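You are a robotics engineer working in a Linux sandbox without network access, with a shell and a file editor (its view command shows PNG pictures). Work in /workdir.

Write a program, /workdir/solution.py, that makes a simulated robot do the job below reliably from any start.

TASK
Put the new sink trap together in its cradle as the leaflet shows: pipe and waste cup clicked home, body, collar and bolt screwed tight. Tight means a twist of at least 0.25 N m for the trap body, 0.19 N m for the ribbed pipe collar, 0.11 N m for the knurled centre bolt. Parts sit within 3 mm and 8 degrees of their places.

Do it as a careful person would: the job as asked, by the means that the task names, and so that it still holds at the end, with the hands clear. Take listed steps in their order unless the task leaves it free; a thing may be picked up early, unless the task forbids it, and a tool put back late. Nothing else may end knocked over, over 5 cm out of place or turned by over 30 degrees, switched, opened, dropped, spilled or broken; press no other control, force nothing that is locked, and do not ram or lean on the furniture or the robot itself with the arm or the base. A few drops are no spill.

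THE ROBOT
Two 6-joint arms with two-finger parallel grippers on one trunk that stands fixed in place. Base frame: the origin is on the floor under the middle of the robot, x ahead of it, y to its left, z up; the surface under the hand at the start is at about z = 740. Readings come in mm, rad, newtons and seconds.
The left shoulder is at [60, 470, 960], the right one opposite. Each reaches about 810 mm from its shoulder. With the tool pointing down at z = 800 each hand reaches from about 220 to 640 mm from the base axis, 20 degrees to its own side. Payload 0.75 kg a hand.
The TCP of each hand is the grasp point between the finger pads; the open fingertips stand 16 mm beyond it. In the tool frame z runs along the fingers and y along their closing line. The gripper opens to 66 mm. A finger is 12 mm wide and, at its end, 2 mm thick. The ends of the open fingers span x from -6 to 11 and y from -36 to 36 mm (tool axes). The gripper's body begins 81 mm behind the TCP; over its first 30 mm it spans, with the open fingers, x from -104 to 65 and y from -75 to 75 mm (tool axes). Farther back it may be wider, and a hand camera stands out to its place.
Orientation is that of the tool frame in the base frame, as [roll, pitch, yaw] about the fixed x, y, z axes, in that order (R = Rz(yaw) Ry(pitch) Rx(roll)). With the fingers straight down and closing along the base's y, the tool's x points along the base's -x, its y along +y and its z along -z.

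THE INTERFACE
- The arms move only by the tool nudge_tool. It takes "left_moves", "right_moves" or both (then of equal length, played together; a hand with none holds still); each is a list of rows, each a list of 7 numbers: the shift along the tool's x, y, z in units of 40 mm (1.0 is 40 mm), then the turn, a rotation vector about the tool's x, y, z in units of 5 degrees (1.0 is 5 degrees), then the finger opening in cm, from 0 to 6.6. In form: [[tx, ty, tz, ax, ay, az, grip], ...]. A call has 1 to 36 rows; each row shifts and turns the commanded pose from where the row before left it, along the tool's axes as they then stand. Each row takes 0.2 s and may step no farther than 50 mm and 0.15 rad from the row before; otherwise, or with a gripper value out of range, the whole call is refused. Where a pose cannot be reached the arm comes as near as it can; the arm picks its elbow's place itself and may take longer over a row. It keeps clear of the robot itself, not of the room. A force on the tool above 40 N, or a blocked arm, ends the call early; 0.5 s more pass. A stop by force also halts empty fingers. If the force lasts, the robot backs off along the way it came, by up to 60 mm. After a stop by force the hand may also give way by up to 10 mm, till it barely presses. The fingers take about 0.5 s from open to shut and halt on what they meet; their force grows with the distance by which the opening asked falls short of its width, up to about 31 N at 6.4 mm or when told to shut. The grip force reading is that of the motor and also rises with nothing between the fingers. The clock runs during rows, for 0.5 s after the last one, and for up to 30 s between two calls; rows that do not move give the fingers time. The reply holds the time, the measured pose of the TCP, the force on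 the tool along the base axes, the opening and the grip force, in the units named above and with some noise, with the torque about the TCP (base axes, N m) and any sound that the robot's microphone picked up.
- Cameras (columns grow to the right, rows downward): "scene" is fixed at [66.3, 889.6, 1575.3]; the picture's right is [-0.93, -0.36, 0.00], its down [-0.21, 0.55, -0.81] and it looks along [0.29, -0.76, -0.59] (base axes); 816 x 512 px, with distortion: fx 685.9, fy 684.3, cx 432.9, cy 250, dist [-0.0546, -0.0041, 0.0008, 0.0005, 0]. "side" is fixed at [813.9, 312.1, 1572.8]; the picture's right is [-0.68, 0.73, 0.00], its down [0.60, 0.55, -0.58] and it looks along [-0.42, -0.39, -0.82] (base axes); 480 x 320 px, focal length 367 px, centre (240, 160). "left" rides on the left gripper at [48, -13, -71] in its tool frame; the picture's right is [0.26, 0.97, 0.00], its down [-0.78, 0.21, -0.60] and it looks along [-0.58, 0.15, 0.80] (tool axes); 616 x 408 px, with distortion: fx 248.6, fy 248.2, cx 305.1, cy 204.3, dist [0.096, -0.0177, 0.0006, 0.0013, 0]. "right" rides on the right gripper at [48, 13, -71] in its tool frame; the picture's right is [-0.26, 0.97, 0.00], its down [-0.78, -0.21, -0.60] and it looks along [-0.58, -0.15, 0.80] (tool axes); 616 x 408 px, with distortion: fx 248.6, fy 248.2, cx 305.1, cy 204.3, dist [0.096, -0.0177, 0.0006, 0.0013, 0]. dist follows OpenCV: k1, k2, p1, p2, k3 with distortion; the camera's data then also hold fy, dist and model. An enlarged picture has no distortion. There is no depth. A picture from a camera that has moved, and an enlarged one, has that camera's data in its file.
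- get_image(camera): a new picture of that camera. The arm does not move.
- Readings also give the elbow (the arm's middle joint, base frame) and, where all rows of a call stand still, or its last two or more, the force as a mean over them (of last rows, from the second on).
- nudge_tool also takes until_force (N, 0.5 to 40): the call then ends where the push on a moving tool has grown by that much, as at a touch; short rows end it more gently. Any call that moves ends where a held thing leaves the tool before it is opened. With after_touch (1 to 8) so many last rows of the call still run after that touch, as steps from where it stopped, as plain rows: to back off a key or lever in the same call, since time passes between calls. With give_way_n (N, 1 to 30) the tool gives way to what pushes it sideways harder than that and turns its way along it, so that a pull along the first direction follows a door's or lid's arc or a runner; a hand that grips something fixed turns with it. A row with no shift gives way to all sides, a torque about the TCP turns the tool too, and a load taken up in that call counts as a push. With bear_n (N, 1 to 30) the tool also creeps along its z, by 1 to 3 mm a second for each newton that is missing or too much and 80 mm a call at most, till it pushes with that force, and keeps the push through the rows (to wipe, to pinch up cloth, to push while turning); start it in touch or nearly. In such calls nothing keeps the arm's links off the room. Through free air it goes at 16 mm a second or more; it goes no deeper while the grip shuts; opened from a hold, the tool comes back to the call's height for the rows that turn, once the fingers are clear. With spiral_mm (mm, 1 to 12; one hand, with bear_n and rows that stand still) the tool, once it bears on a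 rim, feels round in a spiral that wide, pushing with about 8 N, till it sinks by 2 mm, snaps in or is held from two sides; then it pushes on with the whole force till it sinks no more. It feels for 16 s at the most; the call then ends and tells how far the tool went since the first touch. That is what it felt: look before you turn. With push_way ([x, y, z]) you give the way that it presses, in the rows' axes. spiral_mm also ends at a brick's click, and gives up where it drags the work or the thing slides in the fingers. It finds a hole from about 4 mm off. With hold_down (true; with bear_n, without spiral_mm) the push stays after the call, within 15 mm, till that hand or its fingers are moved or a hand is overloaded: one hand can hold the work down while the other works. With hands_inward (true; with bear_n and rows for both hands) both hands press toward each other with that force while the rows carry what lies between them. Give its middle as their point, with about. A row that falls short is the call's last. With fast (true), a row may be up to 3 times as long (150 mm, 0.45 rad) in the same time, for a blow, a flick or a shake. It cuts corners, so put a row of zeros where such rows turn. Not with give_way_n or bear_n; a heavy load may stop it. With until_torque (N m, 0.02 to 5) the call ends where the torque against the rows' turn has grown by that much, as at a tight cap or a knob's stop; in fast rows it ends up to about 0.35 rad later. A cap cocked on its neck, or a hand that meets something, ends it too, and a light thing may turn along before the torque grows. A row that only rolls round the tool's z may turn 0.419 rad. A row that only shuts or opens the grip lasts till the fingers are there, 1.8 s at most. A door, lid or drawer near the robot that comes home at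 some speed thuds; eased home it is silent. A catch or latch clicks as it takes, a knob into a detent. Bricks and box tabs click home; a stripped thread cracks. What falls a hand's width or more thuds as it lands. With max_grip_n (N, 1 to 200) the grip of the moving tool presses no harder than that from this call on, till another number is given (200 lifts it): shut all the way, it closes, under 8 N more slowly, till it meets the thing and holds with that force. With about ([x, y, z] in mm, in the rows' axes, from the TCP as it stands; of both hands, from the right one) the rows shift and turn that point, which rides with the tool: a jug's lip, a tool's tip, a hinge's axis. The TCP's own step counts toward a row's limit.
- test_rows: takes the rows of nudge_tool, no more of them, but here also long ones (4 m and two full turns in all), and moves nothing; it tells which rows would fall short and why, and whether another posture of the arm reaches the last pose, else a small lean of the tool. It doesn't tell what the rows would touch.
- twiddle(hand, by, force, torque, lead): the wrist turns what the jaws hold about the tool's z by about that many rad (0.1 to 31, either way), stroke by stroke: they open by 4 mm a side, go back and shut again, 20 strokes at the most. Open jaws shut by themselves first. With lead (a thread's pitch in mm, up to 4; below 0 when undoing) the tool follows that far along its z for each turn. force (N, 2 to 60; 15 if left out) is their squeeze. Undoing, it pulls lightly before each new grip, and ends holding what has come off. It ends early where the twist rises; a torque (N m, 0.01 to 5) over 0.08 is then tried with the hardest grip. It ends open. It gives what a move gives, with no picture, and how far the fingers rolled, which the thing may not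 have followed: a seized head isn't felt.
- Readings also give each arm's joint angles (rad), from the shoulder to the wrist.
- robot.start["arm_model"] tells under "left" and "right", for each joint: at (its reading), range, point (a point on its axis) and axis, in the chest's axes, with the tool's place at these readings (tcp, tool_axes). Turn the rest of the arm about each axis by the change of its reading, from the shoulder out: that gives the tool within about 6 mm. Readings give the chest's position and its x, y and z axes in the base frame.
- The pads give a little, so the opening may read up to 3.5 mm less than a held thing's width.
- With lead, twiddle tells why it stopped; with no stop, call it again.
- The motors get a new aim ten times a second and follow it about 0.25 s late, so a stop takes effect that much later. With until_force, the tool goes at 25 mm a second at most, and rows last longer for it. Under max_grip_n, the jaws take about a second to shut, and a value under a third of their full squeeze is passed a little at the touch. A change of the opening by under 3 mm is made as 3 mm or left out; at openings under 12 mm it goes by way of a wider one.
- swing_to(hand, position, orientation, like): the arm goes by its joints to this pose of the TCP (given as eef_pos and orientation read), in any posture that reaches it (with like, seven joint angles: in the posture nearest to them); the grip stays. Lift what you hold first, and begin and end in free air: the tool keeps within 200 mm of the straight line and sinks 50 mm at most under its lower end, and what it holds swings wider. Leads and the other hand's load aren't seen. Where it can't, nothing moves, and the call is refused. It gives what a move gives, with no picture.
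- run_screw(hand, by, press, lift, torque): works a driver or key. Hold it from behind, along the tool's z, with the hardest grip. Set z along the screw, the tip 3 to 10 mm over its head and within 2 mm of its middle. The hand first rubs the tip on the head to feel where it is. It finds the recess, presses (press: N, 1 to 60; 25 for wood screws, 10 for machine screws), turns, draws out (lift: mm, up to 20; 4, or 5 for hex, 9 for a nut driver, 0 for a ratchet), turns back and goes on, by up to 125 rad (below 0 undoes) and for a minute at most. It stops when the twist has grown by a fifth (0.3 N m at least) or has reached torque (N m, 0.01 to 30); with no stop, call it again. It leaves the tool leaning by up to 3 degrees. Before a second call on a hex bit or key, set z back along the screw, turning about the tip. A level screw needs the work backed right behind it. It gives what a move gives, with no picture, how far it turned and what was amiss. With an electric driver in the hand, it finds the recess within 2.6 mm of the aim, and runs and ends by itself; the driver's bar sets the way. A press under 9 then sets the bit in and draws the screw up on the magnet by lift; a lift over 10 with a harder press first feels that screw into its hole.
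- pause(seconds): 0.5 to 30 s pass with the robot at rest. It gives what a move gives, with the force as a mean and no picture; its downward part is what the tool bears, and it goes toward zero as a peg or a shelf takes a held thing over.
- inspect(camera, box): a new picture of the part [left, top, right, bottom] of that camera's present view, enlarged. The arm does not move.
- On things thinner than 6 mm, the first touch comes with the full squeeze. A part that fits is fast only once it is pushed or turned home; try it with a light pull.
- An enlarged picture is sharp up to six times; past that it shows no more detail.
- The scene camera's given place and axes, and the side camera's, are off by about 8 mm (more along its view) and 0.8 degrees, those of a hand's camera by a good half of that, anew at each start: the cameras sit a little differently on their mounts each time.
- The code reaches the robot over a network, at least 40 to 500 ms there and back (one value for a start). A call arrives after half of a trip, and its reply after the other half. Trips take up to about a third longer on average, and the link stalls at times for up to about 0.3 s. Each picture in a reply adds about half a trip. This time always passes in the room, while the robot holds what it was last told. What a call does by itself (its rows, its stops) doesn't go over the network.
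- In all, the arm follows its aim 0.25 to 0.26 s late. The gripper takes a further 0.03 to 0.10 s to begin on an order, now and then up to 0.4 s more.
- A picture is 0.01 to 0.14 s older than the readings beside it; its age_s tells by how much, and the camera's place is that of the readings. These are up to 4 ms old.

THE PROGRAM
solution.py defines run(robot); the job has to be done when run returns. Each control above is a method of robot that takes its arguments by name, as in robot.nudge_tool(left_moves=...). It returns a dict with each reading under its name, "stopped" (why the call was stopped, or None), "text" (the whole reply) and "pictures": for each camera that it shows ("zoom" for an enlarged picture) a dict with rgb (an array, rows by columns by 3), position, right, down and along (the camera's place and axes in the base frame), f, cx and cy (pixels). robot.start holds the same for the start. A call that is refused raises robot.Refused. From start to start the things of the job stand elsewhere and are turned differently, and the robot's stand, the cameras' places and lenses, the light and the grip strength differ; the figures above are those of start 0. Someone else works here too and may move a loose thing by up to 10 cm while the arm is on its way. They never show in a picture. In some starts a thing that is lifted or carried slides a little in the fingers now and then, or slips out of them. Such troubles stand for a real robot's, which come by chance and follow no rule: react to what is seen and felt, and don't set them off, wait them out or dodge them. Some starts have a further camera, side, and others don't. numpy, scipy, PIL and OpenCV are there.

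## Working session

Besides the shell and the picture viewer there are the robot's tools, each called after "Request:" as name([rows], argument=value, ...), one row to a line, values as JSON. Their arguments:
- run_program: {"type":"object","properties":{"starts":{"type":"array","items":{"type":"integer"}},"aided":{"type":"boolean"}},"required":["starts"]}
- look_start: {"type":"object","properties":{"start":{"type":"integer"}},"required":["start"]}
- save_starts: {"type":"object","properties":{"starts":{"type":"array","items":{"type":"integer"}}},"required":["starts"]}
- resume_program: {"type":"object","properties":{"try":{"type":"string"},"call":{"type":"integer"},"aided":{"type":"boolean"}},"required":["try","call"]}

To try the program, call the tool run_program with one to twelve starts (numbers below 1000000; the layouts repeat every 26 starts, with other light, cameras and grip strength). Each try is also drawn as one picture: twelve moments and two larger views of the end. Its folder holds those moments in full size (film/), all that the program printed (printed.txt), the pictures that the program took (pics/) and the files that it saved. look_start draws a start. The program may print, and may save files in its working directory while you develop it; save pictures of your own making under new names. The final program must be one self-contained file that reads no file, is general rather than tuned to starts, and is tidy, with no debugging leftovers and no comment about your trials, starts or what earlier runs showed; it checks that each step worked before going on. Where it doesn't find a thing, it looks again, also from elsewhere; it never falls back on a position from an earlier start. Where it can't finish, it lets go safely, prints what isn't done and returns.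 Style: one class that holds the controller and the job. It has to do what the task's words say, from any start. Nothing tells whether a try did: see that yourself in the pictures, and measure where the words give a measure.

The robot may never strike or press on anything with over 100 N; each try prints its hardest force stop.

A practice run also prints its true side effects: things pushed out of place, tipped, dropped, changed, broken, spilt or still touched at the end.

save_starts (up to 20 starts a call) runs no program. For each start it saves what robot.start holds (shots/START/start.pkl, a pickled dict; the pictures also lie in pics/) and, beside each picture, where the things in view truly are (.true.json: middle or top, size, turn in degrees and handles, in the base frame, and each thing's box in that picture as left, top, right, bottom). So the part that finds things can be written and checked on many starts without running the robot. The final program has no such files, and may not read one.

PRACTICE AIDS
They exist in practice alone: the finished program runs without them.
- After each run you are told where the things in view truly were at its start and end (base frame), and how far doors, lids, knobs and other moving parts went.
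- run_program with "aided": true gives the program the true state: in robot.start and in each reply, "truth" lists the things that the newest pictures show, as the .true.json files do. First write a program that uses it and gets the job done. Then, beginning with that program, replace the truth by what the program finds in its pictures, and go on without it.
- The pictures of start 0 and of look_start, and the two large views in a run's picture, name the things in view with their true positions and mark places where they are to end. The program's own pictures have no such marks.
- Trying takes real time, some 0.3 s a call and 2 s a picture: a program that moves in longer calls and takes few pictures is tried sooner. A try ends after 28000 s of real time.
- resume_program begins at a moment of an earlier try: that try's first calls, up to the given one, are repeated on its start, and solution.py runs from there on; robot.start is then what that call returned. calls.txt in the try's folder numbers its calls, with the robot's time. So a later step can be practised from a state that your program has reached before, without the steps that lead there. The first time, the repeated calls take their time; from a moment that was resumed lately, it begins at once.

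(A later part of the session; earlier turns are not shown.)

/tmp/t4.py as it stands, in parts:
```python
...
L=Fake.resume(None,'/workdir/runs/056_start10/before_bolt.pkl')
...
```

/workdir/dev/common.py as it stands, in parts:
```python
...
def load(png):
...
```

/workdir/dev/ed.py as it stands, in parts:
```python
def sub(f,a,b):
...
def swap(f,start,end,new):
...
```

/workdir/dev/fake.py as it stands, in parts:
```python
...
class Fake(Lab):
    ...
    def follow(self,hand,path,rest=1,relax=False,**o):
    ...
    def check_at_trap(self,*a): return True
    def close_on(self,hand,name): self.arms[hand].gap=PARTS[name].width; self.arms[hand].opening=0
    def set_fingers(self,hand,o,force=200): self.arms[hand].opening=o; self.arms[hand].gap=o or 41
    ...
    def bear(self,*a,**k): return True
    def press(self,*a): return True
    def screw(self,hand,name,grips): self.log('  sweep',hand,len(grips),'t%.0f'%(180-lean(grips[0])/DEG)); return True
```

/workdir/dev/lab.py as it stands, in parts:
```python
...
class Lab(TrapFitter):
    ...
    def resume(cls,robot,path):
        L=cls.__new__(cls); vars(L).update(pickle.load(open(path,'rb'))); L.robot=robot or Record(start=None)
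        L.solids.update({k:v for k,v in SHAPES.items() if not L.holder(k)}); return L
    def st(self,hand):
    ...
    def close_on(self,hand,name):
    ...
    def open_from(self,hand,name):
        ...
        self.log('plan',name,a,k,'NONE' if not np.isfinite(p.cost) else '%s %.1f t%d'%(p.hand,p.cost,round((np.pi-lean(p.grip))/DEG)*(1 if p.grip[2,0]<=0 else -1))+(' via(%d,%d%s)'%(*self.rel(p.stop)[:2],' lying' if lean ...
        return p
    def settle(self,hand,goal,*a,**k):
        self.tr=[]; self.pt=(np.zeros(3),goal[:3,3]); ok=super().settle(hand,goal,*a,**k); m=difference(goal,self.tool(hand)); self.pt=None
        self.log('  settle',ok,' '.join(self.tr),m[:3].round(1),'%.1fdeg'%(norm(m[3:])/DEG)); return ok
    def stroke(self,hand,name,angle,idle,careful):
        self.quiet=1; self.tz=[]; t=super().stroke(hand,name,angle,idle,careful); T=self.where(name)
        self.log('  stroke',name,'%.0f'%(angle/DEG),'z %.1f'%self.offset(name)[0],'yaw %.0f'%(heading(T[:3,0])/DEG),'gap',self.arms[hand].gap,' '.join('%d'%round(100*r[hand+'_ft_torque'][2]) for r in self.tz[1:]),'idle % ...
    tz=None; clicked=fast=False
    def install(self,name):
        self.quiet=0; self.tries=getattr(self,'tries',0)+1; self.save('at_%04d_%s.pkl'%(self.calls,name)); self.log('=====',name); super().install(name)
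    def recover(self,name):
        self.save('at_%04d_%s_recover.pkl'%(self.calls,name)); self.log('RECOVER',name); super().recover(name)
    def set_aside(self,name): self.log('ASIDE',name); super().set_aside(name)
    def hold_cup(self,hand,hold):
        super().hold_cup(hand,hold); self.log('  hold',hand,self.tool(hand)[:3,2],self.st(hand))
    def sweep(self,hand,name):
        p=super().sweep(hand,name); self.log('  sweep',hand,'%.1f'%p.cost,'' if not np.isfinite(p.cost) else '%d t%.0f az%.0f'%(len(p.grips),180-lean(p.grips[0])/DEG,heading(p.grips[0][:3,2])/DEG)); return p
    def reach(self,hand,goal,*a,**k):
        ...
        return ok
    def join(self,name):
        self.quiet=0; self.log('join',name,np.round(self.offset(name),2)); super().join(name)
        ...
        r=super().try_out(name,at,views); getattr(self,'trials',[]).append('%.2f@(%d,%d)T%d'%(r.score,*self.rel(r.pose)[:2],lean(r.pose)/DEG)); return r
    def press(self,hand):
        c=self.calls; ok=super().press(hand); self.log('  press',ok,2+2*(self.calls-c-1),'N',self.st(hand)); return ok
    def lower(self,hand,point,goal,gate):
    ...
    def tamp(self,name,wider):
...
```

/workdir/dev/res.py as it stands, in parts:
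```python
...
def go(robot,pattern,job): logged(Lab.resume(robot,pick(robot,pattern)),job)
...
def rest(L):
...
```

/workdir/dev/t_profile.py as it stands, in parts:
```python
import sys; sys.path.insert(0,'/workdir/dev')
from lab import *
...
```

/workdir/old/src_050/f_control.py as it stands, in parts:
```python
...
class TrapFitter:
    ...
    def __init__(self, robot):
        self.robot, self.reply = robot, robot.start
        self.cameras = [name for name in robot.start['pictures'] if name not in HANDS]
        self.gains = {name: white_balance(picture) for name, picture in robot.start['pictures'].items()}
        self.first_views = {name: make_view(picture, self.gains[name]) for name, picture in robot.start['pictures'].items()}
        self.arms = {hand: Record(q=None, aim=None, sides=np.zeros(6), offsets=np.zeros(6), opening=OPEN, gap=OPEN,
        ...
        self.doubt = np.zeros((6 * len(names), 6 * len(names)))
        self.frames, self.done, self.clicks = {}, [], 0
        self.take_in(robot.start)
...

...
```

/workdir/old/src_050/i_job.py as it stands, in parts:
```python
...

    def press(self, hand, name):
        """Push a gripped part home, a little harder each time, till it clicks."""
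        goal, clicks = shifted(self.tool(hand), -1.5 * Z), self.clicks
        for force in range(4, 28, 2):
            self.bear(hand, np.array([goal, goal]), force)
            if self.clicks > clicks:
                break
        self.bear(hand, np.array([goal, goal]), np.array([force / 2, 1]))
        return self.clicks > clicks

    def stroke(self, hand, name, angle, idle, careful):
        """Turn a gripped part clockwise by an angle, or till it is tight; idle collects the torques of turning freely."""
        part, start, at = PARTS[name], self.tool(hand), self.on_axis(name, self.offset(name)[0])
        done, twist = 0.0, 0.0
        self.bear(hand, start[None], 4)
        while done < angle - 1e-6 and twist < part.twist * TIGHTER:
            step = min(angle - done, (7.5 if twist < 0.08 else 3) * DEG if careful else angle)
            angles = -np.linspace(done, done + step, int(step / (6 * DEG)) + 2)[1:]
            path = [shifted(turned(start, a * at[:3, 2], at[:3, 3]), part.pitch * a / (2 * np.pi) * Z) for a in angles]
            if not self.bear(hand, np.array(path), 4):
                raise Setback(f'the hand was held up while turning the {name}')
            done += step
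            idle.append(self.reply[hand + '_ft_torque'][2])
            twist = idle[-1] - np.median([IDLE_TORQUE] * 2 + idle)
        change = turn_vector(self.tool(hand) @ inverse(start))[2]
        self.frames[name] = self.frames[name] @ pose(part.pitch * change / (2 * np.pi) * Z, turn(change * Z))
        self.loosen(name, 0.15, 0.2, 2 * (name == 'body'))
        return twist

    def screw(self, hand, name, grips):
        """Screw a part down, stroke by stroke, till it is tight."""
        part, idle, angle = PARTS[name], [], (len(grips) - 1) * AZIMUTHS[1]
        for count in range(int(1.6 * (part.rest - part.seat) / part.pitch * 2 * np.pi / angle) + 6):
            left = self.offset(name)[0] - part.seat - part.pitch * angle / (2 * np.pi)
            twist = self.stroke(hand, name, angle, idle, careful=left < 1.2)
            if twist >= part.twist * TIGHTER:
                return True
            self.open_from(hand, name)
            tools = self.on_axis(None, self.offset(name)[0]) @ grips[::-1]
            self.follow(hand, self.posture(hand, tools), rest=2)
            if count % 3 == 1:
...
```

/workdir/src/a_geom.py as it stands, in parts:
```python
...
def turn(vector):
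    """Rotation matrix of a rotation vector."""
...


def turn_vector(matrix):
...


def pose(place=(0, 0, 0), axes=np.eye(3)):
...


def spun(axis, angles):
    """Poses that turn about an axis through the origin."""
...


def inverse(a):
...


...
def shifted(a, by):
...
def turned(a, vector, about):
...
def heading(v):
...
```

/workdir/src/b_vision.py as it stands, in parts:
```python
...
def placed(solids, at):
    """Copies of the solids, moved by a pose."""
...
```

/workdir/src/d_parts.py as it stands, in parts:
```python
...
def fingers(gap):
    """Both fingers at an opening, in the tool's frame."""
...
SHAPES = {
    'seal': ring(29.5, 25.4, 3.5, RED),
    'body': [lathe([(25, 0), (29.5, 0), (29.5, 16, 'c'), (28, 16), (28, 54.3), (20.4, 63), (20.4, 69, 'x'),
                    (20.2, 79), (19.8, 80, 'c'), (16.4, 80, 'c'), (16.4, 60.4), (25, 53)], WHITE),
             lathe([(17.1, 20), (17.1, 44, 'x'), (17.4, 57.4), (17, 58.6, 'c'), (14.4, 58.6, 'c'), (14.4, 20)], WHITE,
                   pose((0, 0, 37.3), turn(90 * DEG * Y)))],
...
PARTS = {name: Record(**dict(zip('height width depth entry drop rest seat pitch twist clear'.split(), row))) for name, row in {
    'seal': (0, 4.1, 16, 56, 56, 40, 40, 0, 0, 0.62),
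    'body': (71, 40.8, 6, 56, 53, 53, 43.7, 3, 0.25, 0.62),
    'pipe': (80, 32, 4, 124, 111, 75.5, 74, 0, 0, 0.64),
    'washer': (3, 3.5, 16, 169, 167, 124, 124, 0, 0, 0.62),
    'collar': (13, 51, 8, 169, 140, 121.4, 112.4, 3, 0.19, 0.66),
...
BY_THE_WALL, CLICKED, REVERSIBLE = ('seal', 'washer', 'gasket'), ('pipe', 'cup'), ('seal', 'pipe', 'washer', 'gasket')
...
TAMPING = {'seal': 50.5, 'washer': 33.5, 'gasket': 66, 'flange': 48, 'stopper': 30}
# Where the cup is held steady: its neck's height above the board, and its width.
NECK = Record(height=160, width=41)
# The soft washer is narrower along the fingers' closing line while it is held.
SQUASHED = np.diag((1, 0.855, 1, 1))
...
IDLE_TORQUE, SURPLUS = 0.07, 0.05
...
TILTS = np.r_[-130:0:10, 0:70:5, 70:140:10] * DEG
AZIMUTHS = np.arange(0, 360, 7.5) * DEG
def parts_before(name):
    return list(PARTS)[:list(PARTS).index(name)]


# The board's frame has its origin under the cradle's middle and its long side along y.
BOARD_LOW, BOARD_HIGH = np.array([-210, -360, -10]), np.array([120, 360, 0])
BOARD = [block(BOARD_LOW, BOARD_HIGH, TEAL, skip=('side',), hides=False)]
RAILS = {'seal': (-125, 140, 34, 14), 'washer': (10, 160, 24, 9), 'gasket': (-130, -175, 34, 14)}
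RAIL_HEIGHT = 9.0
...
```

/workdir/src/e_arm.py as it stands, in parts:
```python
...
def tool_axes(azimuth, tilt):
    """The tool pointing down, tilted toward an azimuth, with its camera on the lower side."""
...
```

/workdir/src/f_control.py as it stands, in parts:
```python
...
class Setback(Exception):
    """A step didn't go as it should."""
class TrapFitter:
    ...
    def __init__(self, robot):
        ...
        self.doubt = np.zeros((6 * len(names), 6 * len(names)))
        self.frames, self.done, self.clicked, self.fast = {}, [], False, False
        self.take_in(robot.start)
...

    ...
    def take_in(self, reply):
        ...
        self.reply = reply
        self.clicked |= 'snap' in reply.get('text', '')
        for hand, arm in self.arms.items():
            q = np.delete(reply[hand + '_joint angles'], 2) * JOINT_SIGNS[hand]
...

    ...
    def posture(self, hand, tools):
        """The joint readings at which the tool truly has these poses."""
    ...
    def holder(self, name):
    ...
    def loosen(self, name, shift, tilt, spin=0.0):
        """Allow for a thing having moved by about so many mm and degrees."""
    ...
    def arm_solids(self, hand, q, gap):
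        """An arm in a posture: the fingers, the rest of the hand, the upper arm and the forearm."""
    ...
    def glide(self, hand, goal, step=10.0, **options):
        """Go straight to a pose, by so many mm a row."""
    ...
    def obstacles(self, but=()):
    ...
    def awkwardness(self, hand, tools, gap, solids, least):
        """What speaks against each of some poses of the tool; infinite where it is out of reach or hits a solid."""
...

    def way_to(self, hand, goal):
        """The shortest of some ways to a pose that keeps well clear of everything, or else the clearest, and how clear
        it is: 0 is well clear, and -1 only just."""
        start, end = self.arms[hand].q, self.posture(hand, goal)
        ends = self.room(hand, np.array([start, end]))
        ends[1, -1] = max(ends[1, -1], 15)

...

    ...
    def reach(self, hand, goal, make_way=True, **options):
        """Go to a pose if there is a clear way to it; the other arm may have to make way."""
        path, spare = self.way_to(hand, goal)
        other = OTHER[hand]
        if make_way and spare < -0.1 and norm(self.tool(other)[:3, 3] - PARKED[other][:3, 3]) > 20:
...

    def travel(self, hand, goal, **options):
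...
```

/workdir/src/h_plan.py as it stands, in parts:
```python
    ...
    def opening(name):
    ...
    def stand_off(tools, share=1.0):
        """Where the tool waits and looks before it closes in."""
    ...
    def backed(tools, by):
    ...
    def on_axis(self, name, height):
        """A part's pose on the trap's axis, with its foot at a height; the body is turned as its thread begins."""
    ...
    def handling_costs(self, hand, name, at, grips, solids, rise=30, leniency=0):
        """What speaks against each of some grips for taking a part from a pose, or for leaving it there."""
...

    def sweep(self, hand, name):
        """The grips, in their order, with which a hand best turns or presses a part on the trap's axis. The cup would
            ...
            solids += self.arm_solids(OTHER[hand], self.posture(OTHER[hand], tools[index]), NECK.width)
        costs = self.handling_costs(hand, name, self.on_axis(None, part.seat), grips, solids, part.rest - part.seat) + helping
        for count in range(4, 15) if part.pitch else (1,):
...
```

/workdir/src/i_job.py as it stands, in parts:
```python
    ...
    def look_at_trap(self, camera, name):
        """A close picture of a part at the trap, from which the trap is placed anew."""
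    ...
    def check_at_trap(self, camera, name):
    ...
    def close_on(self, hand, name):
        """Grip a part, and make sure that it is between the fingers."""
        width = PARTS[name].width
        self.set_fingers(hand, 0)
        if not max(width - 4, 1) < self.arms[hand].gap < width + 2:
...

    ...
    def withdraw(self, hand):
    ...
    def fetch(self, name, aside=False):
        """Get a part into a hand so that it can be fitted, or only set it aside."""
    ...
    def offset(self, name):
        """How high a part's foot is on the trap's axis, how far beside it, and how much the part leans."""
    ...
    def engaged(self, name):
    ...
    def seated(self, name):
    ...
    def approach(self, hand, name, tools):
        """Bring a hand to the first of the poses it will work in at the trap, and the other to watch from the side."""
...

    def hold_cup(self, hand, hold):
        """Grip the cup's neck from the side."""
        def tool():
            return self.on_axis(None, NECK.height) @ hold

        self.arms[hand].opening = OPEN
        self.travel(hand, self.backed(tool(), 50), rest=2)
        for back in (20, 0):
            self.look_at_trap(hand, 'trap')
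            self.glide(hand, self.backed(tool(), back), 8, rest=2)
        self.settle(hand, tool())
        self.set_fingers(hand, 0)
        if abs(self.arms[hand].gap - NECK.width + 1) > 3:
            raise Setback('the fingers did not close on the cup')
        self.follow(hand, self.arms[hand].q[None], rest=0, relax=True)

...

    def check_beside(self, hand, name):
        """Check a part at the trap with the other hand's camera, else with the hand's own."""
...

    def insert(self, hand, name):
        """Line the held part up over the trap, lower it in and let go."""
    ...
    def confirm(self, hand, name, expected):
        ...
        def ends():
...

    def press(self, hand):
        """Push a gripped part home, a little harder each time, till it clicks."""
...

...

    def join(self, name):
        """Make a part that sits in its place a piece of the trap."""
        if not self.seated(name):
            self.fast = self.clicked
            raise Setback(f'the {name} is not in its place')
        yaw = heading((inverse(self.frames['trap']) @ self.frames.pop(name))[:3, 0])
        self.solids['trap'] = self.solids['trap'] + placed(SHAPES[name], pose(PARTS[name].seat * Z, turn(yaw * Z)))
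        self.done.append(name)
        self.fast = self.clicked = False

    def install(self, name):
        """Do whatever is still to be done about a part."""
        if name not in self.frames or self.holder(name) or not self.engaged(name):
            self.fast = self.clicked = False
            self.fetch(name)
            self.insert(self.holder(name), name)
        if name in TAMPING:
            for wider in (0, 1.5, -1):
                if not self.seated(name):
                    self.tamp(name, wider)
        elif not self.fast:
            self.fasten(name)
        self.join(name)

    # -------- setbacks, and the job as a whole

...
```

```bash
cd /workdir; cat > /tmp/e2.py <<'EOF'
import sys; sys.path.insert(0,'/workdir/dev')
from ed import *
H='/workdir/src/h_plan.py'; J='/workdir/src/i_job.py'; D='/workdir/src/d_parts.py'; C='/workdir/src/f_control.py'; B='/workdir/dev/lab.py'
sub(D,'''# Where the cup is held steady: its neck's height above the board, and its width.
NECK = Record(height=160, width=41)
''','''# The cup turns along with the bolt once that is snug (N m), and is then held steady at a height above the board.
SNUG, STEADYING = 0.02, 186.5
''')
sub(D,'''    return list(PARTS)[:list(PARTS).index(name)]
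''','''    return list(PARTS)[:list(PARTS).index(name)]


def clicks_due(name):
    """How many parts have clicked home once a part is in its place."""
    return len(set(CLICKED) & {name, *parts_before(name)})
''')
swap(H,'    def sweep(self, hand, name):','        costs = self.handling_costs(hand, name, self.on_axis(None, part.seat)','''    def sweep(self, hand, name, steady):
        """The grips, in their order, with which a hand best turns or presses a part on the trap's axis, and the pose
        in which the other hand best keeps the cup steady for that."""
        part, solids, best = PARTS[name], self.obstacles([name]), Record(cost=np.inf, hand=hand)
        grips, helping = self.grips(name)[0][np.flatnonzero((TILTS >= 0) & (TILTS < 1.1)) * 2], 0
        if steady:
            holds = spun(Z, AZIMUTHS) @ tool_axes(0, np.arange(70, 106, 5)[:, None] * DEG) @ pose((-3, 0, -8))
            tools = self.on_axis(None, STEADYING) @ holds
            costs = sum(self.awkwardness(OTHER[hand], self.backed(tools, by), OPEN, solids, 0) for by in (0, 55))
            index = np.unravel_index(costs.argmin(), costs.shape)
            best.hold, helping = holds[index], 0.5 * costs[index]
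            solids += self.arm_solids(OTHER[hand], self.posture(OTHER[hand], tools[index]), PARTS['cup'].width)
''')
swap(J,'    def hold_cup(self, hand, hold):','    def check_beside(','''    def hold_cup(self, hand, hold):
        """Grip the cup from the side."""
        def tool():
            return self.on_axis(None, STEADYING) @ hold

        self.arms[hand].opening = OPEN
        self.travel(hand, self.backed(tool(), 55), rest=2)
        for back in (25, 0):
            self.look_at_trap(hand, 'trap')
            self.glide(hand, self.backed(tool(), back), 8, rest=2)
        self.settle(hand, tool(), 0.8)
        self.close_on(hand, 'cup')
        self.follow(hand, self.arms[hand].q[None], rest=0, relax=True)

''')
sub(J,'''        """Grip a part, and make sure that it is between the fingers."""
        width = PARTS[name].width
''','''        """Grip a part, gently at first if the other hand holds the work, and make sure that it is between the fingers."""
        width = PARTS[name].width
        if self.arms[OTHER[hand]].opening == 0:
            self.set_fingers(hand, 0, 5)
''')
swap(J,'    def press(self, hand):','    def join(self','''    def press(self, hand, name):
        """Push a gripped part down, a little harder each time, till all has clicked home that should have."""
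        goal, force = shifted(self.tool(hand), -1.5 * Z), 2
        while self.clicks < clicks_due(name) and force < 26:
            force += 2
            self.bear(hand, np.array([goal, goal]), force)
        if force > 2:
            self.bear(hand, np.array([goal, goal]), np.array([force / 2, 1]))
        return self.clicks >= clicks_due(name)

    def stroke(self, hand, name, angle, idle, enough, careful):
        """Turn a gripped part clockwise by an angle; whether two readings in a row showed enough twist on the way.
        Idle collects the torques of turning freely."""
        part, start, at = PARTS[name], self.tool(hand), self.on_axis(name, self.offset(name)[0])
        done, twists = 0.0, [0.0, 0.0]
        self.bear(hand, start[None], 4)
        while (done < angle - 1e-6 or twists[-1] > enough) and min(twists[-2:]) <= enough:
            step = (1 if twists[-1] > enough else 3 if twists[-1] > 0.08 else 7.5) * DEG if careful else angle - done
            angles = -np.linspace(done, done + step, int(step / (6 * DEG)) + 2)[1:]
            path = [shifted(turned(start, a * at[:3, 2], at[:3, 3]), part.pitch * a / (2 * np.pi) * Z) for a in angles]
            if not self.bear(hand, np.array(path), 4):
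                raise Setback(f'the hand was held up while turning the {name}')
            done += step
            torque = self.reply[hand + '_ft_torque'][2]
            twists.append(torque - np.median(idle))
            if twists[-1] < 0.06:
                idle.append(torque)
        change = turn_vector(self.tool(hand) @ inverse(start))[2]
        self.frames[name] = self.frames[name] @ pose(part.pitch * change / (2 * np.pi) * Z, turn(change * Z))
        self.loosen(name, 0.15, 0.2, 2 * (name == 'body'))
        return min(twists[-2:]) > enough

    def screw(self, hand, name, grips, twist):
        """Screw a part down, stroke by stroke; whether it came to a twist. It stops if a click comes undone."""
        part, idle, angle, clicks = PARTS[name], [IDLE_TORQUE] * 2, (len(grips) - 1) * AZIMUTHS[1], self.clicks
        for count in range(int(1.6 * (self.offset(name)[0] - part.seat) / part.pitch * 2 * np.pi / angle) + 8):
            left = self.offset(name)[0] - part.seat - part.pitch * angle / (2 * np.pi)
            tight = self.stroke(hand, name, angle, idle, twist + SURPLUS, careful=left < 0.4 + 0.27 * part.pitch)
            if tight or self.clicks < clicks:
                return tight
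            self.open_from(hand, name)
            tools = self.on_axis(None, self.offset(name)[0]) @ grips[::-1]
            self.follow(hand, self.posture(hand, tools), rest=2)
            if count % 3 == 1:
                self.loosen(name, (0.2, 0.2, 0.6), 0.3)
                if not self.check_beside(hand, name):
                    raise Setback(f'the {name} is not on its thread')
            if self.arms[OTHER[hand]].opening == 0:
                self.settle(hand, self.on_axis(None, self.offset(name)[0]) @ grips[0], 0.8)
            self.close_on(hand, name)
        return False

    def fasten(self, name, twist, steady=False):
        """Take a part that rests on the trap, and click it home or screw it down to a twist, if need be with the cup
        held steady."""
        plan = min((self.sweep(hand, name, steady) for hand in HANDS), key=lambda plan: plan.cost)
        if not np.isfinite(plan.cost):
            raise Setback(f'there is no room to work on the {name}')
        hand, other, grips, at = plan.hand, OTHER[plan.hand], plan.grips, self.on_axis(None, self.offset(name)[0])
        self.arms[hand].opening = self.opening(name)
        if steady:
            self.hold_cup(other, plan.hold)
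            self.travel(hand, self.stand_off(at @ grips[0]), make_way=False, rest=2)
        else:
            self.approach(hand, name, np.r_[self.stand_off(at @ grips[[0, -1]]), at @ grips[::3]])
        self.check_at_trap(hand, name)
        tool = self.on_axis(None, self.offset(name)[0]) @ grips[0]
        self.glide(hand, tool, 8, rest=2)
        self.settle(hand, tool, 0.8 if steady else 1.2)
        self.close_on(hand, name)
        tight = name in CLICKED or self.screw(hand, name, grips, twist)
        if steady:
            self.set_fingers(other, OPEN)
        home = name in ('body', 'collar') or self.press(hand, name)
        self.open_from(hand, name)
        self.withdraw(hand)
        if steady:
            self.glide(other, self.backed(self.tool(other), 55), relax=True)
        self.confirm(hand, name, PARTS[name].seat)
        if not (tight and home):
            raise Setback(f'the {name} did not become fast')

''')
swap(J,'    def join(self','    # -------- setbacks','''    def join(self, name):
        """Make a part that sits in its place a piece of the trap."""
        if not self.seated(name):
            raise Setback(f'the {name} is not in its place')
        yaw = heading((inverse(self.frames['trap']) @ self.frames.pop(name))[:3, 0])
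        self.solids['trap'] = self.solids['trap'] + placed(SHAPES[name], pose(PARTS[name].seat * Z, turn(yaw * Z)))
        self.done.append(name)
        self.clicks = min(self.clicks, clicks_due(name))

    def install(self, name):
        """Do whatever is still to be done about a part."""
        if name not in self.frames or self.holder(name) or not self.engaged(name):
            self.fetch(name)
            self.insert(self.holder(name), name)
        if name in TAMPING:
            for wider in (0, 1.5, -1):
                if not self.seated(name):
                    self.tamp(name, wider)
        else:
            if name == 'bolt':
                self.fasten(name, SNUG)
            self.fasten(name, PARTS[name].twist, steady=name == 'bolt')
        self.join(name)

''')
sub(C,"self.frames, self.done, self.clicked, self.fast = {}, [], False, False","self.frames, self.done, self.clicks = {}, [], 0")
sub(C,"""        self.clicked |= 'snap' in reply.get('text', '')
""","""        sounds = reply.get('text', '').partition('heard:')[2].partition('\\n')[0]
        self.clicks += sounds.count('snap') - sounds.count('pop')
""")
sub(C,'''    def way_to(self, hand, goal):
        """The shortest of some ways to a pose that keeps well clear of everything, or else the clearest, and how clear
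        it is: 0 is well clear, and -1 only just."""''','''    def way_to(self, hand, goal, apart):
        """The shortest of some ways to a pose that keeps well clear of everything and ends so far apart from the other
        arm, or else the clearest, and how clear it is: 0 is well clear, and -1 only just."""''')
sub(C,"max(ends[1, -1], 15)","max(ends[1, -1], apart)")
sub(C,'''        path, spare = self.way_to(hand, goal)
        other =''','''        path, spare = self.way_to(hand, goal, 15 * make_way)
        other =''')
sub(C,'''            path, spare = self.way_to(hand, goal)
''','''            path, spare = self.way_to(hand, goal, 0)
''')
sub(B,'''    def sweep(self,hand,name):
        p=super().sweep(hand,name);''','''    def sweep(self,hand,name,steady=False):
        p=super().sweep(hand,name,steady);''')
sub(B,'''    def press(self,hand):
        c=self.calls; ok=super().press(hand);''','''    def press(self,hand,name):
        c=self.calls; ok=super().press(hand,name);''')
sub(B,'''    def stroke(self,hand,name,angle,idle,careful):
        self.quiet=1; self.tz=[]; t=super().stroke(hand,name,angle,idle,careful)''','''    def stroke(self,hand,name,angle,idle,enough,careful):
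        self.quiet=1; self.tz=[]; t=super().stroke(hand,name,angle,idle,enough,careful)''')
sub(B,"tz=None; clicked=fast=False","tz=None")
sub(B,"L.solids.update(","L.clicks=getattr(L,'clicks',len(set(CLICKED)&set(L.done))); L.solids.update(")
sub('/workdir/dev/fake.py',"def screw(self,hand,name,grips)","def screw(self,hand,name,grips,twist)")
sub('/workdir/dev/fake.py',"def close_on(self,hand,name): self.arms[hand].gap=PARTS[name].width; self.arms[hand].opening=0","def close_on(self,hand,name): self.arms[hand].gap=PARTS[name].width; self.arms[hand].opening=0")
EOF
python /tmp/e2.py; python /tmp/t4.py; cat > solution.py <<'EOF'
import sys; sys.path.insert(0,'/workdir/dev')
from res import *
def job(L):
    L.frames['bolt']=pose(L.frames['bolt'][:3,3]); rest(L)
def run(robot): go(robot,'056_*/before_bolt.pkl',job)
EOF
```

```text
 536   783 ===== bolt
 536   783 plan bolt (False,) {} right 4.0 t55
 543   783   open right bolt at [ -1.6  -1.8 183.8] gap 66.0 gf 0 F [1.9, 3.4, 0.9] Tz 0.00 tcp [ -5.1  -6.5 224.4]
 544   783   sweep left -6.7 14 t30 az7
 544   783   sweep right -3.6 8 t60 az75
 548   783   sweep left 14 t30
 549   783   sweep left -4.3 12 t35 az-22
 549   783   sweep right -2.0 7 t60 az75
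 554   783   hold right [ 0.24  0.91 -0.34] gap 66.0 gf 0 F [1.9, 3.4, 0.9] Tz 0.00 tcp [ -3.3  -8.1 192.3]
 556   783   sweep left 12 t35
 558   783 join bolt [176.7   0.    0. ]
 558   783 ===== stopper
 558   783 plan stopper (False,) {} left 2.8 t35
 566   783   open left stopper at [ -1.7  -1.9 208.3] gap 66.0 gf 0 F [0.5, 0.0, 0.0] Tz -0.02 tcp [ -3.6  -0.1 232.6]
 567   783 join stopper [204.7   0.    0. ]
```

Request:
resume_program(try="056_start10", call=536)

```text
start 10: the program ran to its end; ended at 1271 s after 317 calls; force stops 0; side effects: none; picture: runs/060_start10/film.png
truly, at the start (base frame, mm): red bowl seal middle [400.0, 235.0, 761.0], turned -90.0 degrees; blue pipe washer middle [535.0, 255.0, 762.0], turned -90.0 degrees; black waste gasket middle [395.0, -80.0, 761.0], turned -90.0 degrees; waste flange middle [445.0, -233.0, 757.0], turned 144.0 degrees; domed stopper middle [604.0, 139.0, 761.0], turned -177.0 degrees; trap body middle [334.0, 380.0, 790.0], turned 3.0 degrees; tail pipe middle [620.0, 258.0, 797.0], turned 10.0 degrees; ribbed pipe collar middle [407.0, 139.0, 761.0], turned -26.0 degrees; waste cup middle [324.0, 52.0, 773.0], turned 164.0 degrees; knurled centre bolt middle [587.0, 7.0, 770.0], turned -99.0 degrees; trap bowl middle [525.0, 95.0, 778.0], turned -90.0 degrees; teal trap board middle [480.0, 95.0, 755.0], turned -90.0 degrees
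truly, at the end (base frame, mm): red bowl seal middle [525.0, 95.0, 792.0], turned -28.0 degrees; black waste gasket middle [526.0, 95.0, 948.0], turned -68.0 degrees; waste flange middle [525.0, 95.0, 945.0], turned 102.0 degrees; domed stopper middle [525.0, 95.0, 966.0], turned -154.0 degrees; trap body middle [526.0, 81.0, 834.0], turned -88.0 degrees; tail pipe middle [525.0, 95.0, 872.0], turned -29.0 degrees; ribbed pipe collar middle [525.0, 95.0, 874.0], turned 22.0 degrees; waste cup middle [525.0, 95.0, 925.0], turned -157.0 degrees; knurled centre bolt middle [525.0, 95.0, 947.0], turned -143.0 degrees
resume (np.float64(1.2049999999999743), '/workdir/runs/056_start10/before_bolt.pkl')
10 done;  cpu 15
```

```bash
cd /workdir/runs/060_start10; grep -v "recognise\|see trap" log.txt | tail -n +14 | head -90 | cut -c1-200
```

```text
 558   814   open right bolt at [ -1.9  -1.1 183.3] gap 16.2 gf 33 F [3.7, 3.3, 1.5] Tz 0.04 tcp [ -5.1  -4.5 224.8]
 563   819   see bolt left 0.72 n74 st0.1 at [ -0.8  -1.4 182.9] tilt [-0.1 -0.4]  #207
 563   819   see bolt right 0.84 n102 st0.6 at [ -1.1  -1.1 183. ] tilt [-0.1 -0.2]  #208
 563   819   sweep left -6.7 14 t30 az7
 563   819   sweep right -3.5 8 t60 az75
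 567   838   see bolt left 0.82 n102 st0.7 at [ -0.9  -1.1 182.9] tilt [-0.1 -0.1]  #210
 570   842   settle True 0.9/4.7 1.2/3.7 [ 0.7  0.2 -0.9] 0.4deg
 571   843   shut left bolt gap 16.5 gf 33 F [3.5, -4.7, 1.1] Tz -0.04 tcp [ -1.8  -1.1 224.3]
 573   848   stroke bolt 97 z 182.3 yaw -112 gap 16.5 4 idle 0.07 False
 579   860   stroke bolt 97 z 182.0 yaw 150 gap 16.2 5 idle 0.06 False
 583   866   MISS bolt right 0.89 n17 st0.1 at [ -0.8  -0.9 182.4] tilt [-0.1 -0.1]  #212
 584   866   see bolt left 0.86 n100 st0.8 at [ -0.4  -0.8 182.1] tilt [-0.1 -0.1]  #214
 587   872   stroke bolt 97 z 181.5 yaw 53 gap 16.2 2 idle 0.05 False
 593   884   stroke bolt 97 z 181.2 yaw -45 gap 16.2 7 idle 0.06 False
 599   896   stroke bolt 97 z 180.9 yaw -142 gap 16.5 3 idle 0.05 False
 603   902   MISS bolt right 0.74 n18 st0.4 at [ -0.2  -0.8 181.3] tilt [-0.1 -0.1]  #216
 604   902   see bolt left 0.86 n100 st0.3 at [ -0.3  -0.9 181.1] tilt [-0.2 -0.2]  #218
 607   909   stroke bolt 97 z 180.5 yaw 121 gap 16.5 4 idle 0.04 False
 613   921   stroke bolt 97 z 180.2 yaw 24 gap 16.2 3 idle 0.04 False
 619   933   stroke bolt 97 z 179.9 yaw -74 gap 16.5 1 idle 0.04 False
 623   939   MISS bolt right 0.77 n15 st0.5 at [ -0.2  -0.9 180.3] tilt [-0.1 -0.2]  #220
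 624   939   see bolt left 0.84 n100 st0.1 at [ -0.2  -1.  180.6] tilt [-0.1 -0.1]  #222
 627   946   stroke bolt 97 z 179.9 yaw -171 gap 16.5 5 idle 0.04 False
 633   958   stroke bolt 97 z 179.6 yaw 91 gap 16.5 7 idle 0.04 False
 639   969   stroke bolt 97 z 179.4 yaw -7 gap 16.2 5 idle 0.05 False
 643   975   MISS bolt right 0.78 n17 st0.6 at [ -0.3  -1.2 179.7] tilt [-0.2 -0.1]  #224
 644   975   see bolt left 0.84 n100 st0.5 at [ -0.6  -1.1 180. ] tilt [-0.1 -0.1]  #226
 647   982   stroke bolt 97 z 179.3 yaw -104 gap 16.2 3 idle 0.04 False
 653   994   stroke bolt 97 z 179.0 yaw 159 gap 16.2 5 idle 0.05 False
 659  1006   stroke bolt 97 z 178.8 yaw 62 gap 16.5 7 idle 0.05 False
 663  1012   MISS bolt right 0.86 n15 st0.1 at [ -0.5  -1.  179.1] tilt [-0.1 -0.1]  #228
 664  1012   see bolt left 0.83 n98 st0.4 at [ -0.8  -1.3 179.2] tilt [-0.  -0.1]  #230
 667  1018   stroke bolt 97 z 178.6 yaw -36 gap 16.5 7 idle 0.05 False
 673  1030   stroke bolt 97 z 178.3 yaw -133 gap 16.2 5 idle 0.05 False
 679  1043   stroke bolt 97 z 178.0 yaw 130 gap 16.2 6 idle 0.05 False
 683  1048   MISS bolt right 0.71 n13 st0.0 at [ -0.7  -1.3 178.4] tilt [-0.  -0.1]  #232
 684  1048   see bolt left 0.82 n92 st0.1 at [ -0.8  -1.4 178.6] tilt [ 0.  -0.1]  #234
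 687  1055   stroke bolt 97 z 177.9 yaw 33 gap 16.5 2 idle 0.05 False
 693  1067   stroke bolt 97 z 177.6 yaw -65 gap 16.5 4 idle 0.05 False
 711  1088   stroke bolt 97 z 177.4 yaw -162 gap 16.2 7 5 6 5 3 4 1 3 6 2 6 5 8 idle 0.05 False
 715  1094   MISS bolt right 0.33 n15 st0.9 at [ -1.3  -1.7 177.7] tilt [-0.  -0.1]  #236
 716  1094   see bolt left 0.84 n80 st5.6 at [ -1.8  -0.8 177.6] tilt [-0.3  0.1]  #238
 731  1111   stroke bolt 97 z 176.9 yaw 101 gap 16.2 7 7 5 7 2 4 0 0 1 5 7 6 5 idle 0.05 False
 749  1134   stroke bolt 97 z 176.6 yaw 3 gap 16.2 3 7 6 8 2 1 3 1 8 3 4 2 9 idle 0.05 False
 765  1153   stroke bolt 97 z 176.4 yaw -72 gap 16.2 8 11 12 12 12 11 9 11 10 15 14 idle 0.05 True
 765  1153   press True 0 N gap 16.2 gf 33 F [-3.3, 1.4, 6.2] Tz 0.14 tcp [ -3.5   2.2 219.5]
 770  1157   see bolt right 0.72 n68 st0.0 at [ -1.5  -1.7 176.9] tilt [ 0.1 -0. ]  #241
 770  1157   see bolt left 0.84 n80 st0.2 at [ -1.4  -1.4 176.8] tilt [ 0.1 -0.2]  #242
 770  1157   sweep left -4.3 12 t35 az-22
 770  1157   sweep right -2.1 8 t60 az75
 784  1173   settle False 0.4/-1.6 0.9/-1.2 0.6/1.1 0.9/1.4 1.4/-4.2 1.9/-0.9 0.7/1.9 1.4/1.6 1.3/0.0 [ 0.5 -0.6 -2.4] 0.5deg
 786  1176   hold right [ 0.24  0.91 -0.34] gap 56.7 gf 33 F [-1.4, -0.2, 1.6] Tz 0.14 tcp [ -2.1  -8.  190. ]
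 788  1180   see bolt left 0.81 n81 st3.6 at [ -1.1  -1.1 176.9] tilt [ 0.2 -0. ]  #246
 798  1190   settle True 1.2/0.9 1.5/0.9 1.6/1.1 1.0/0.8 1.0/0.8 1.0/0.7 0.9/0.5 0.9/0.5 0.9/0.4 [0.7 0.6 0.4] 0.5deg
 806  1200   stroke bolt 82 z 176.5 yaw -93 gap 16.2 15 19 23 27 31 idle 0.07 True
 807  1200   press True 0 N gap 16.2 gf 28 F [-0.5, 0.1, 6.5] Tz 0.07 tcp [ -2.5   1.  215.7]
 813  1207   see bolt right 0.93 n32 st0.0 at [ -1.4  -1.2 176.8] tilt [ 0.3 -0.3]  #249
 813  1207   see bolt left 0.82 n81 st0.5 at [ -1.3  -0.8 176.9] tilt [ 0.3 -0.1]  #250
 813  1207 join bolt [176.54   0.51   0.01]
 813  1207 ===== stopper
 813  1207 plan stopper (False,) {} left 2.8 t35
 815  1213   see stopper left 0.63 n177 st2.2 at [78.9 42.4 -0.8] tilt [-0.1  1.2]  #251
 817  1216   see stopper left 0.55 n189 st1.8 at [78.9 42.5 -0.7] tilt [-0.2  1.2]  #252
 825  1223   settle True 1.5/1.5 1.0/1.1 1.5/-1.2 0.8/1.4 1.2/1.6 1.0/-0.8 1.1/-0.9 [ 0.1 -0.9  0.6] 0.6deg
 826  1225   shut left stopper gap 52.5 gf 33 F [-1.6, 0.3, -0.1] Tz 0.06 tcp [78.5 44.  26.2]
 828  1227   see stopper left 0.65 n178 st3.0 at [76.1 41.8 25.6] tilt [0.9 0.6]  #253
 832  1244   see stopper left 0.49 n176 st0.0 at [ -0.9   0.8 244.4] tilt [-0.9  0.1]  #255
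 833  1244   see stopper right 0.45 n150 st0.7 at [ -1.    1.  244.5] tilt [-0.8  0.1]  #257
 835  1247   see stopper right 0.45 n147 st0.8 at [ -1.5  -0.7 224.6] tilt [-0.2 -0.4]  #259
 842  1254   lower gate 6.0: 0.3/13.7 0.3/11.2 0.5/9.5 0.4/7.8 0.7/5.9 1.1/3.5 1.4/1.8 -> 1.7/-1.0 F [-3.2, 3.2, 0.0] gap 52.5
 843  1254   see stopper right 0.51 n140 st0.4 at [ -2.4   0.6 210. ] tilt [ 0.5 -1.7]  #261
 846  1257   lower gate 99.0: 1.2/1.7 0.8/1.6 1.6/1.7 -> 0.3/-1.4 F [5.0, -3.9, 0.3] gap 52.5
 846  1257   open left stopper at [ -2.1  -0.3 206.8] gap 52.5 gf 33 F [5.0, -3.9, 0.3] Tz -0.01 tcp [ -2.3  -0.4 231.1]
 851  1261   MISS stopper right 0.43 n219 st0.0 at [ -1.4  -0.8 205.1] tilt [-0.2 -0.3]  #264
 851  1261   see stopper left 0.60 n177 st0.6 at [ -1.4  -0.5 205. ] tilt [-0.   0.5]  #265
 851  1261 join stopper [204.69   0.29   0.01]
```

```bash
cd /workdir; python - <<'EOF'
import json
d=json.load(open('shots/10/pics/000_scene.true.json'))
print(type(d)); 
for t in (d if isinstance(d,list) else d.get('things',d)):
    print(json.dumps(t)[:260])
EOF
ls pics | head -30; ls runs/060_start10/film
```

```text
<class 'dict'>
{"name": "red bowl seal", "centre": [400.0, 235.0, 761.0], "size": [59.0, 59.0, 4.0], "yaw": -90.0, "tilt": 0, "foot_top_z": [759.0, 763.0], "box": [498, 308, 542, 340]}
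{"name": "blue pipe washer", "centre": [535.0, 255.0, 762.0], "size": [40.0, 40.0, 7.0], "yaw": -90.0, "tilt": 0, "foot_top_z": [759.0, 766.0], "box": [433, 363, 466, 392]}
{"name": "black waste gasket", "centre": [395.0, -80.0, 761.0], "size": [59.0, 59.0, 5.0], "yaw": -90.0, "tilt": 0, "foot_top_z": [759.0, 764.0], "box": [378, 206, 413, 229]}
{"name": "waste flange", "centre": [445.0, -233.0, 757.0], "size": [60.0, 60.0, 14.0], "yaw": 144.0, "tilt": 0, "foot_top_z": [750.0, 764.0], "box": [310, 179, 343, 200]}
{"name": "domed stopper", "centre": [604.0, 139.0, 761.0], "size": [54.0, 54.0, 22.0], "yaw": -177.0, "tilt": 0, "foot_top_z": [750.0, 772.0], "box": [333, 328, 374, 362]}
{"name": "trap body", "centre": [334.0, 380.0, 790.0], "size": [88.0, 59.0, 80.0], "yaw": 3.0, "tilt": 0, "foot_top_z": [750.0, 830.0], "box": [605, 309, 673, 383]}
{"name": "tail pipe", "centre": [620.0, 258.0, 797.0], "size": [32.0, 32.0, 95.0], "yaw": 10.0, "tilt": 0, "foot_top_z": [750.0, 845.0], "box": [374, 354, 407, 429]}
{"name": "ribbed pipe collar", "centre": [407.0, 139.0, 761.0], "size": [52.0, 52.0, 23.0], "yaw": -26.0, "tilt": 0, "foot_top_z": [750.0, 773.0], "box": [453, 271, 489, 306]}
{"name": "waste cup", "centre": [324.0, 52.0, 773.0], "size": [58.0, 58.0, 47.0], "yaw": 164.0, "tilt": 0, "foot_top_z": [750.0, 797.0], "box": [460, 212, 497, 253]}
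{"name": "knurled centre bolt", "centre": [587.0, 7.0, 770.0], "size": [18.0, 18.0, 40.0], "yaw": -99.0, "tilt": 0, "foot_top_z": [750.0, 790.0], "box": [309, 270, 325, 295]}
{"name": "trap bowl", "centre": [525.0, 95.0, 778.0], "size": [76.0, 58.0, 56.0], "yaw": -90.0, "tilt": 0, "foot_top_z": [750.0, 806.0], "box": [364, 270, 407, 324]}
{"name": "teal trap board", "centre": [480.0, 95.0, 755.0], "size": [720.0, 330.0, 30.0], "yaw": -90.0, "tilt": 0, "foot_top_z": [740.0, 770.0], "box": [218, 168, 688, 529]}
a.png
b.png
leaflet.png
mosaic.png
mosaic_s.png
scenes0.png
scenes1.png
scenes2.png
00_784s.png
01_826s.png
02_872s.png
03_921s.png
04_969s.png
05_1024s.png
06_1024s.png
07_1079s.png
08_1139s.png
09_1199s.png
10_1266s.png
11_1271s.png
```

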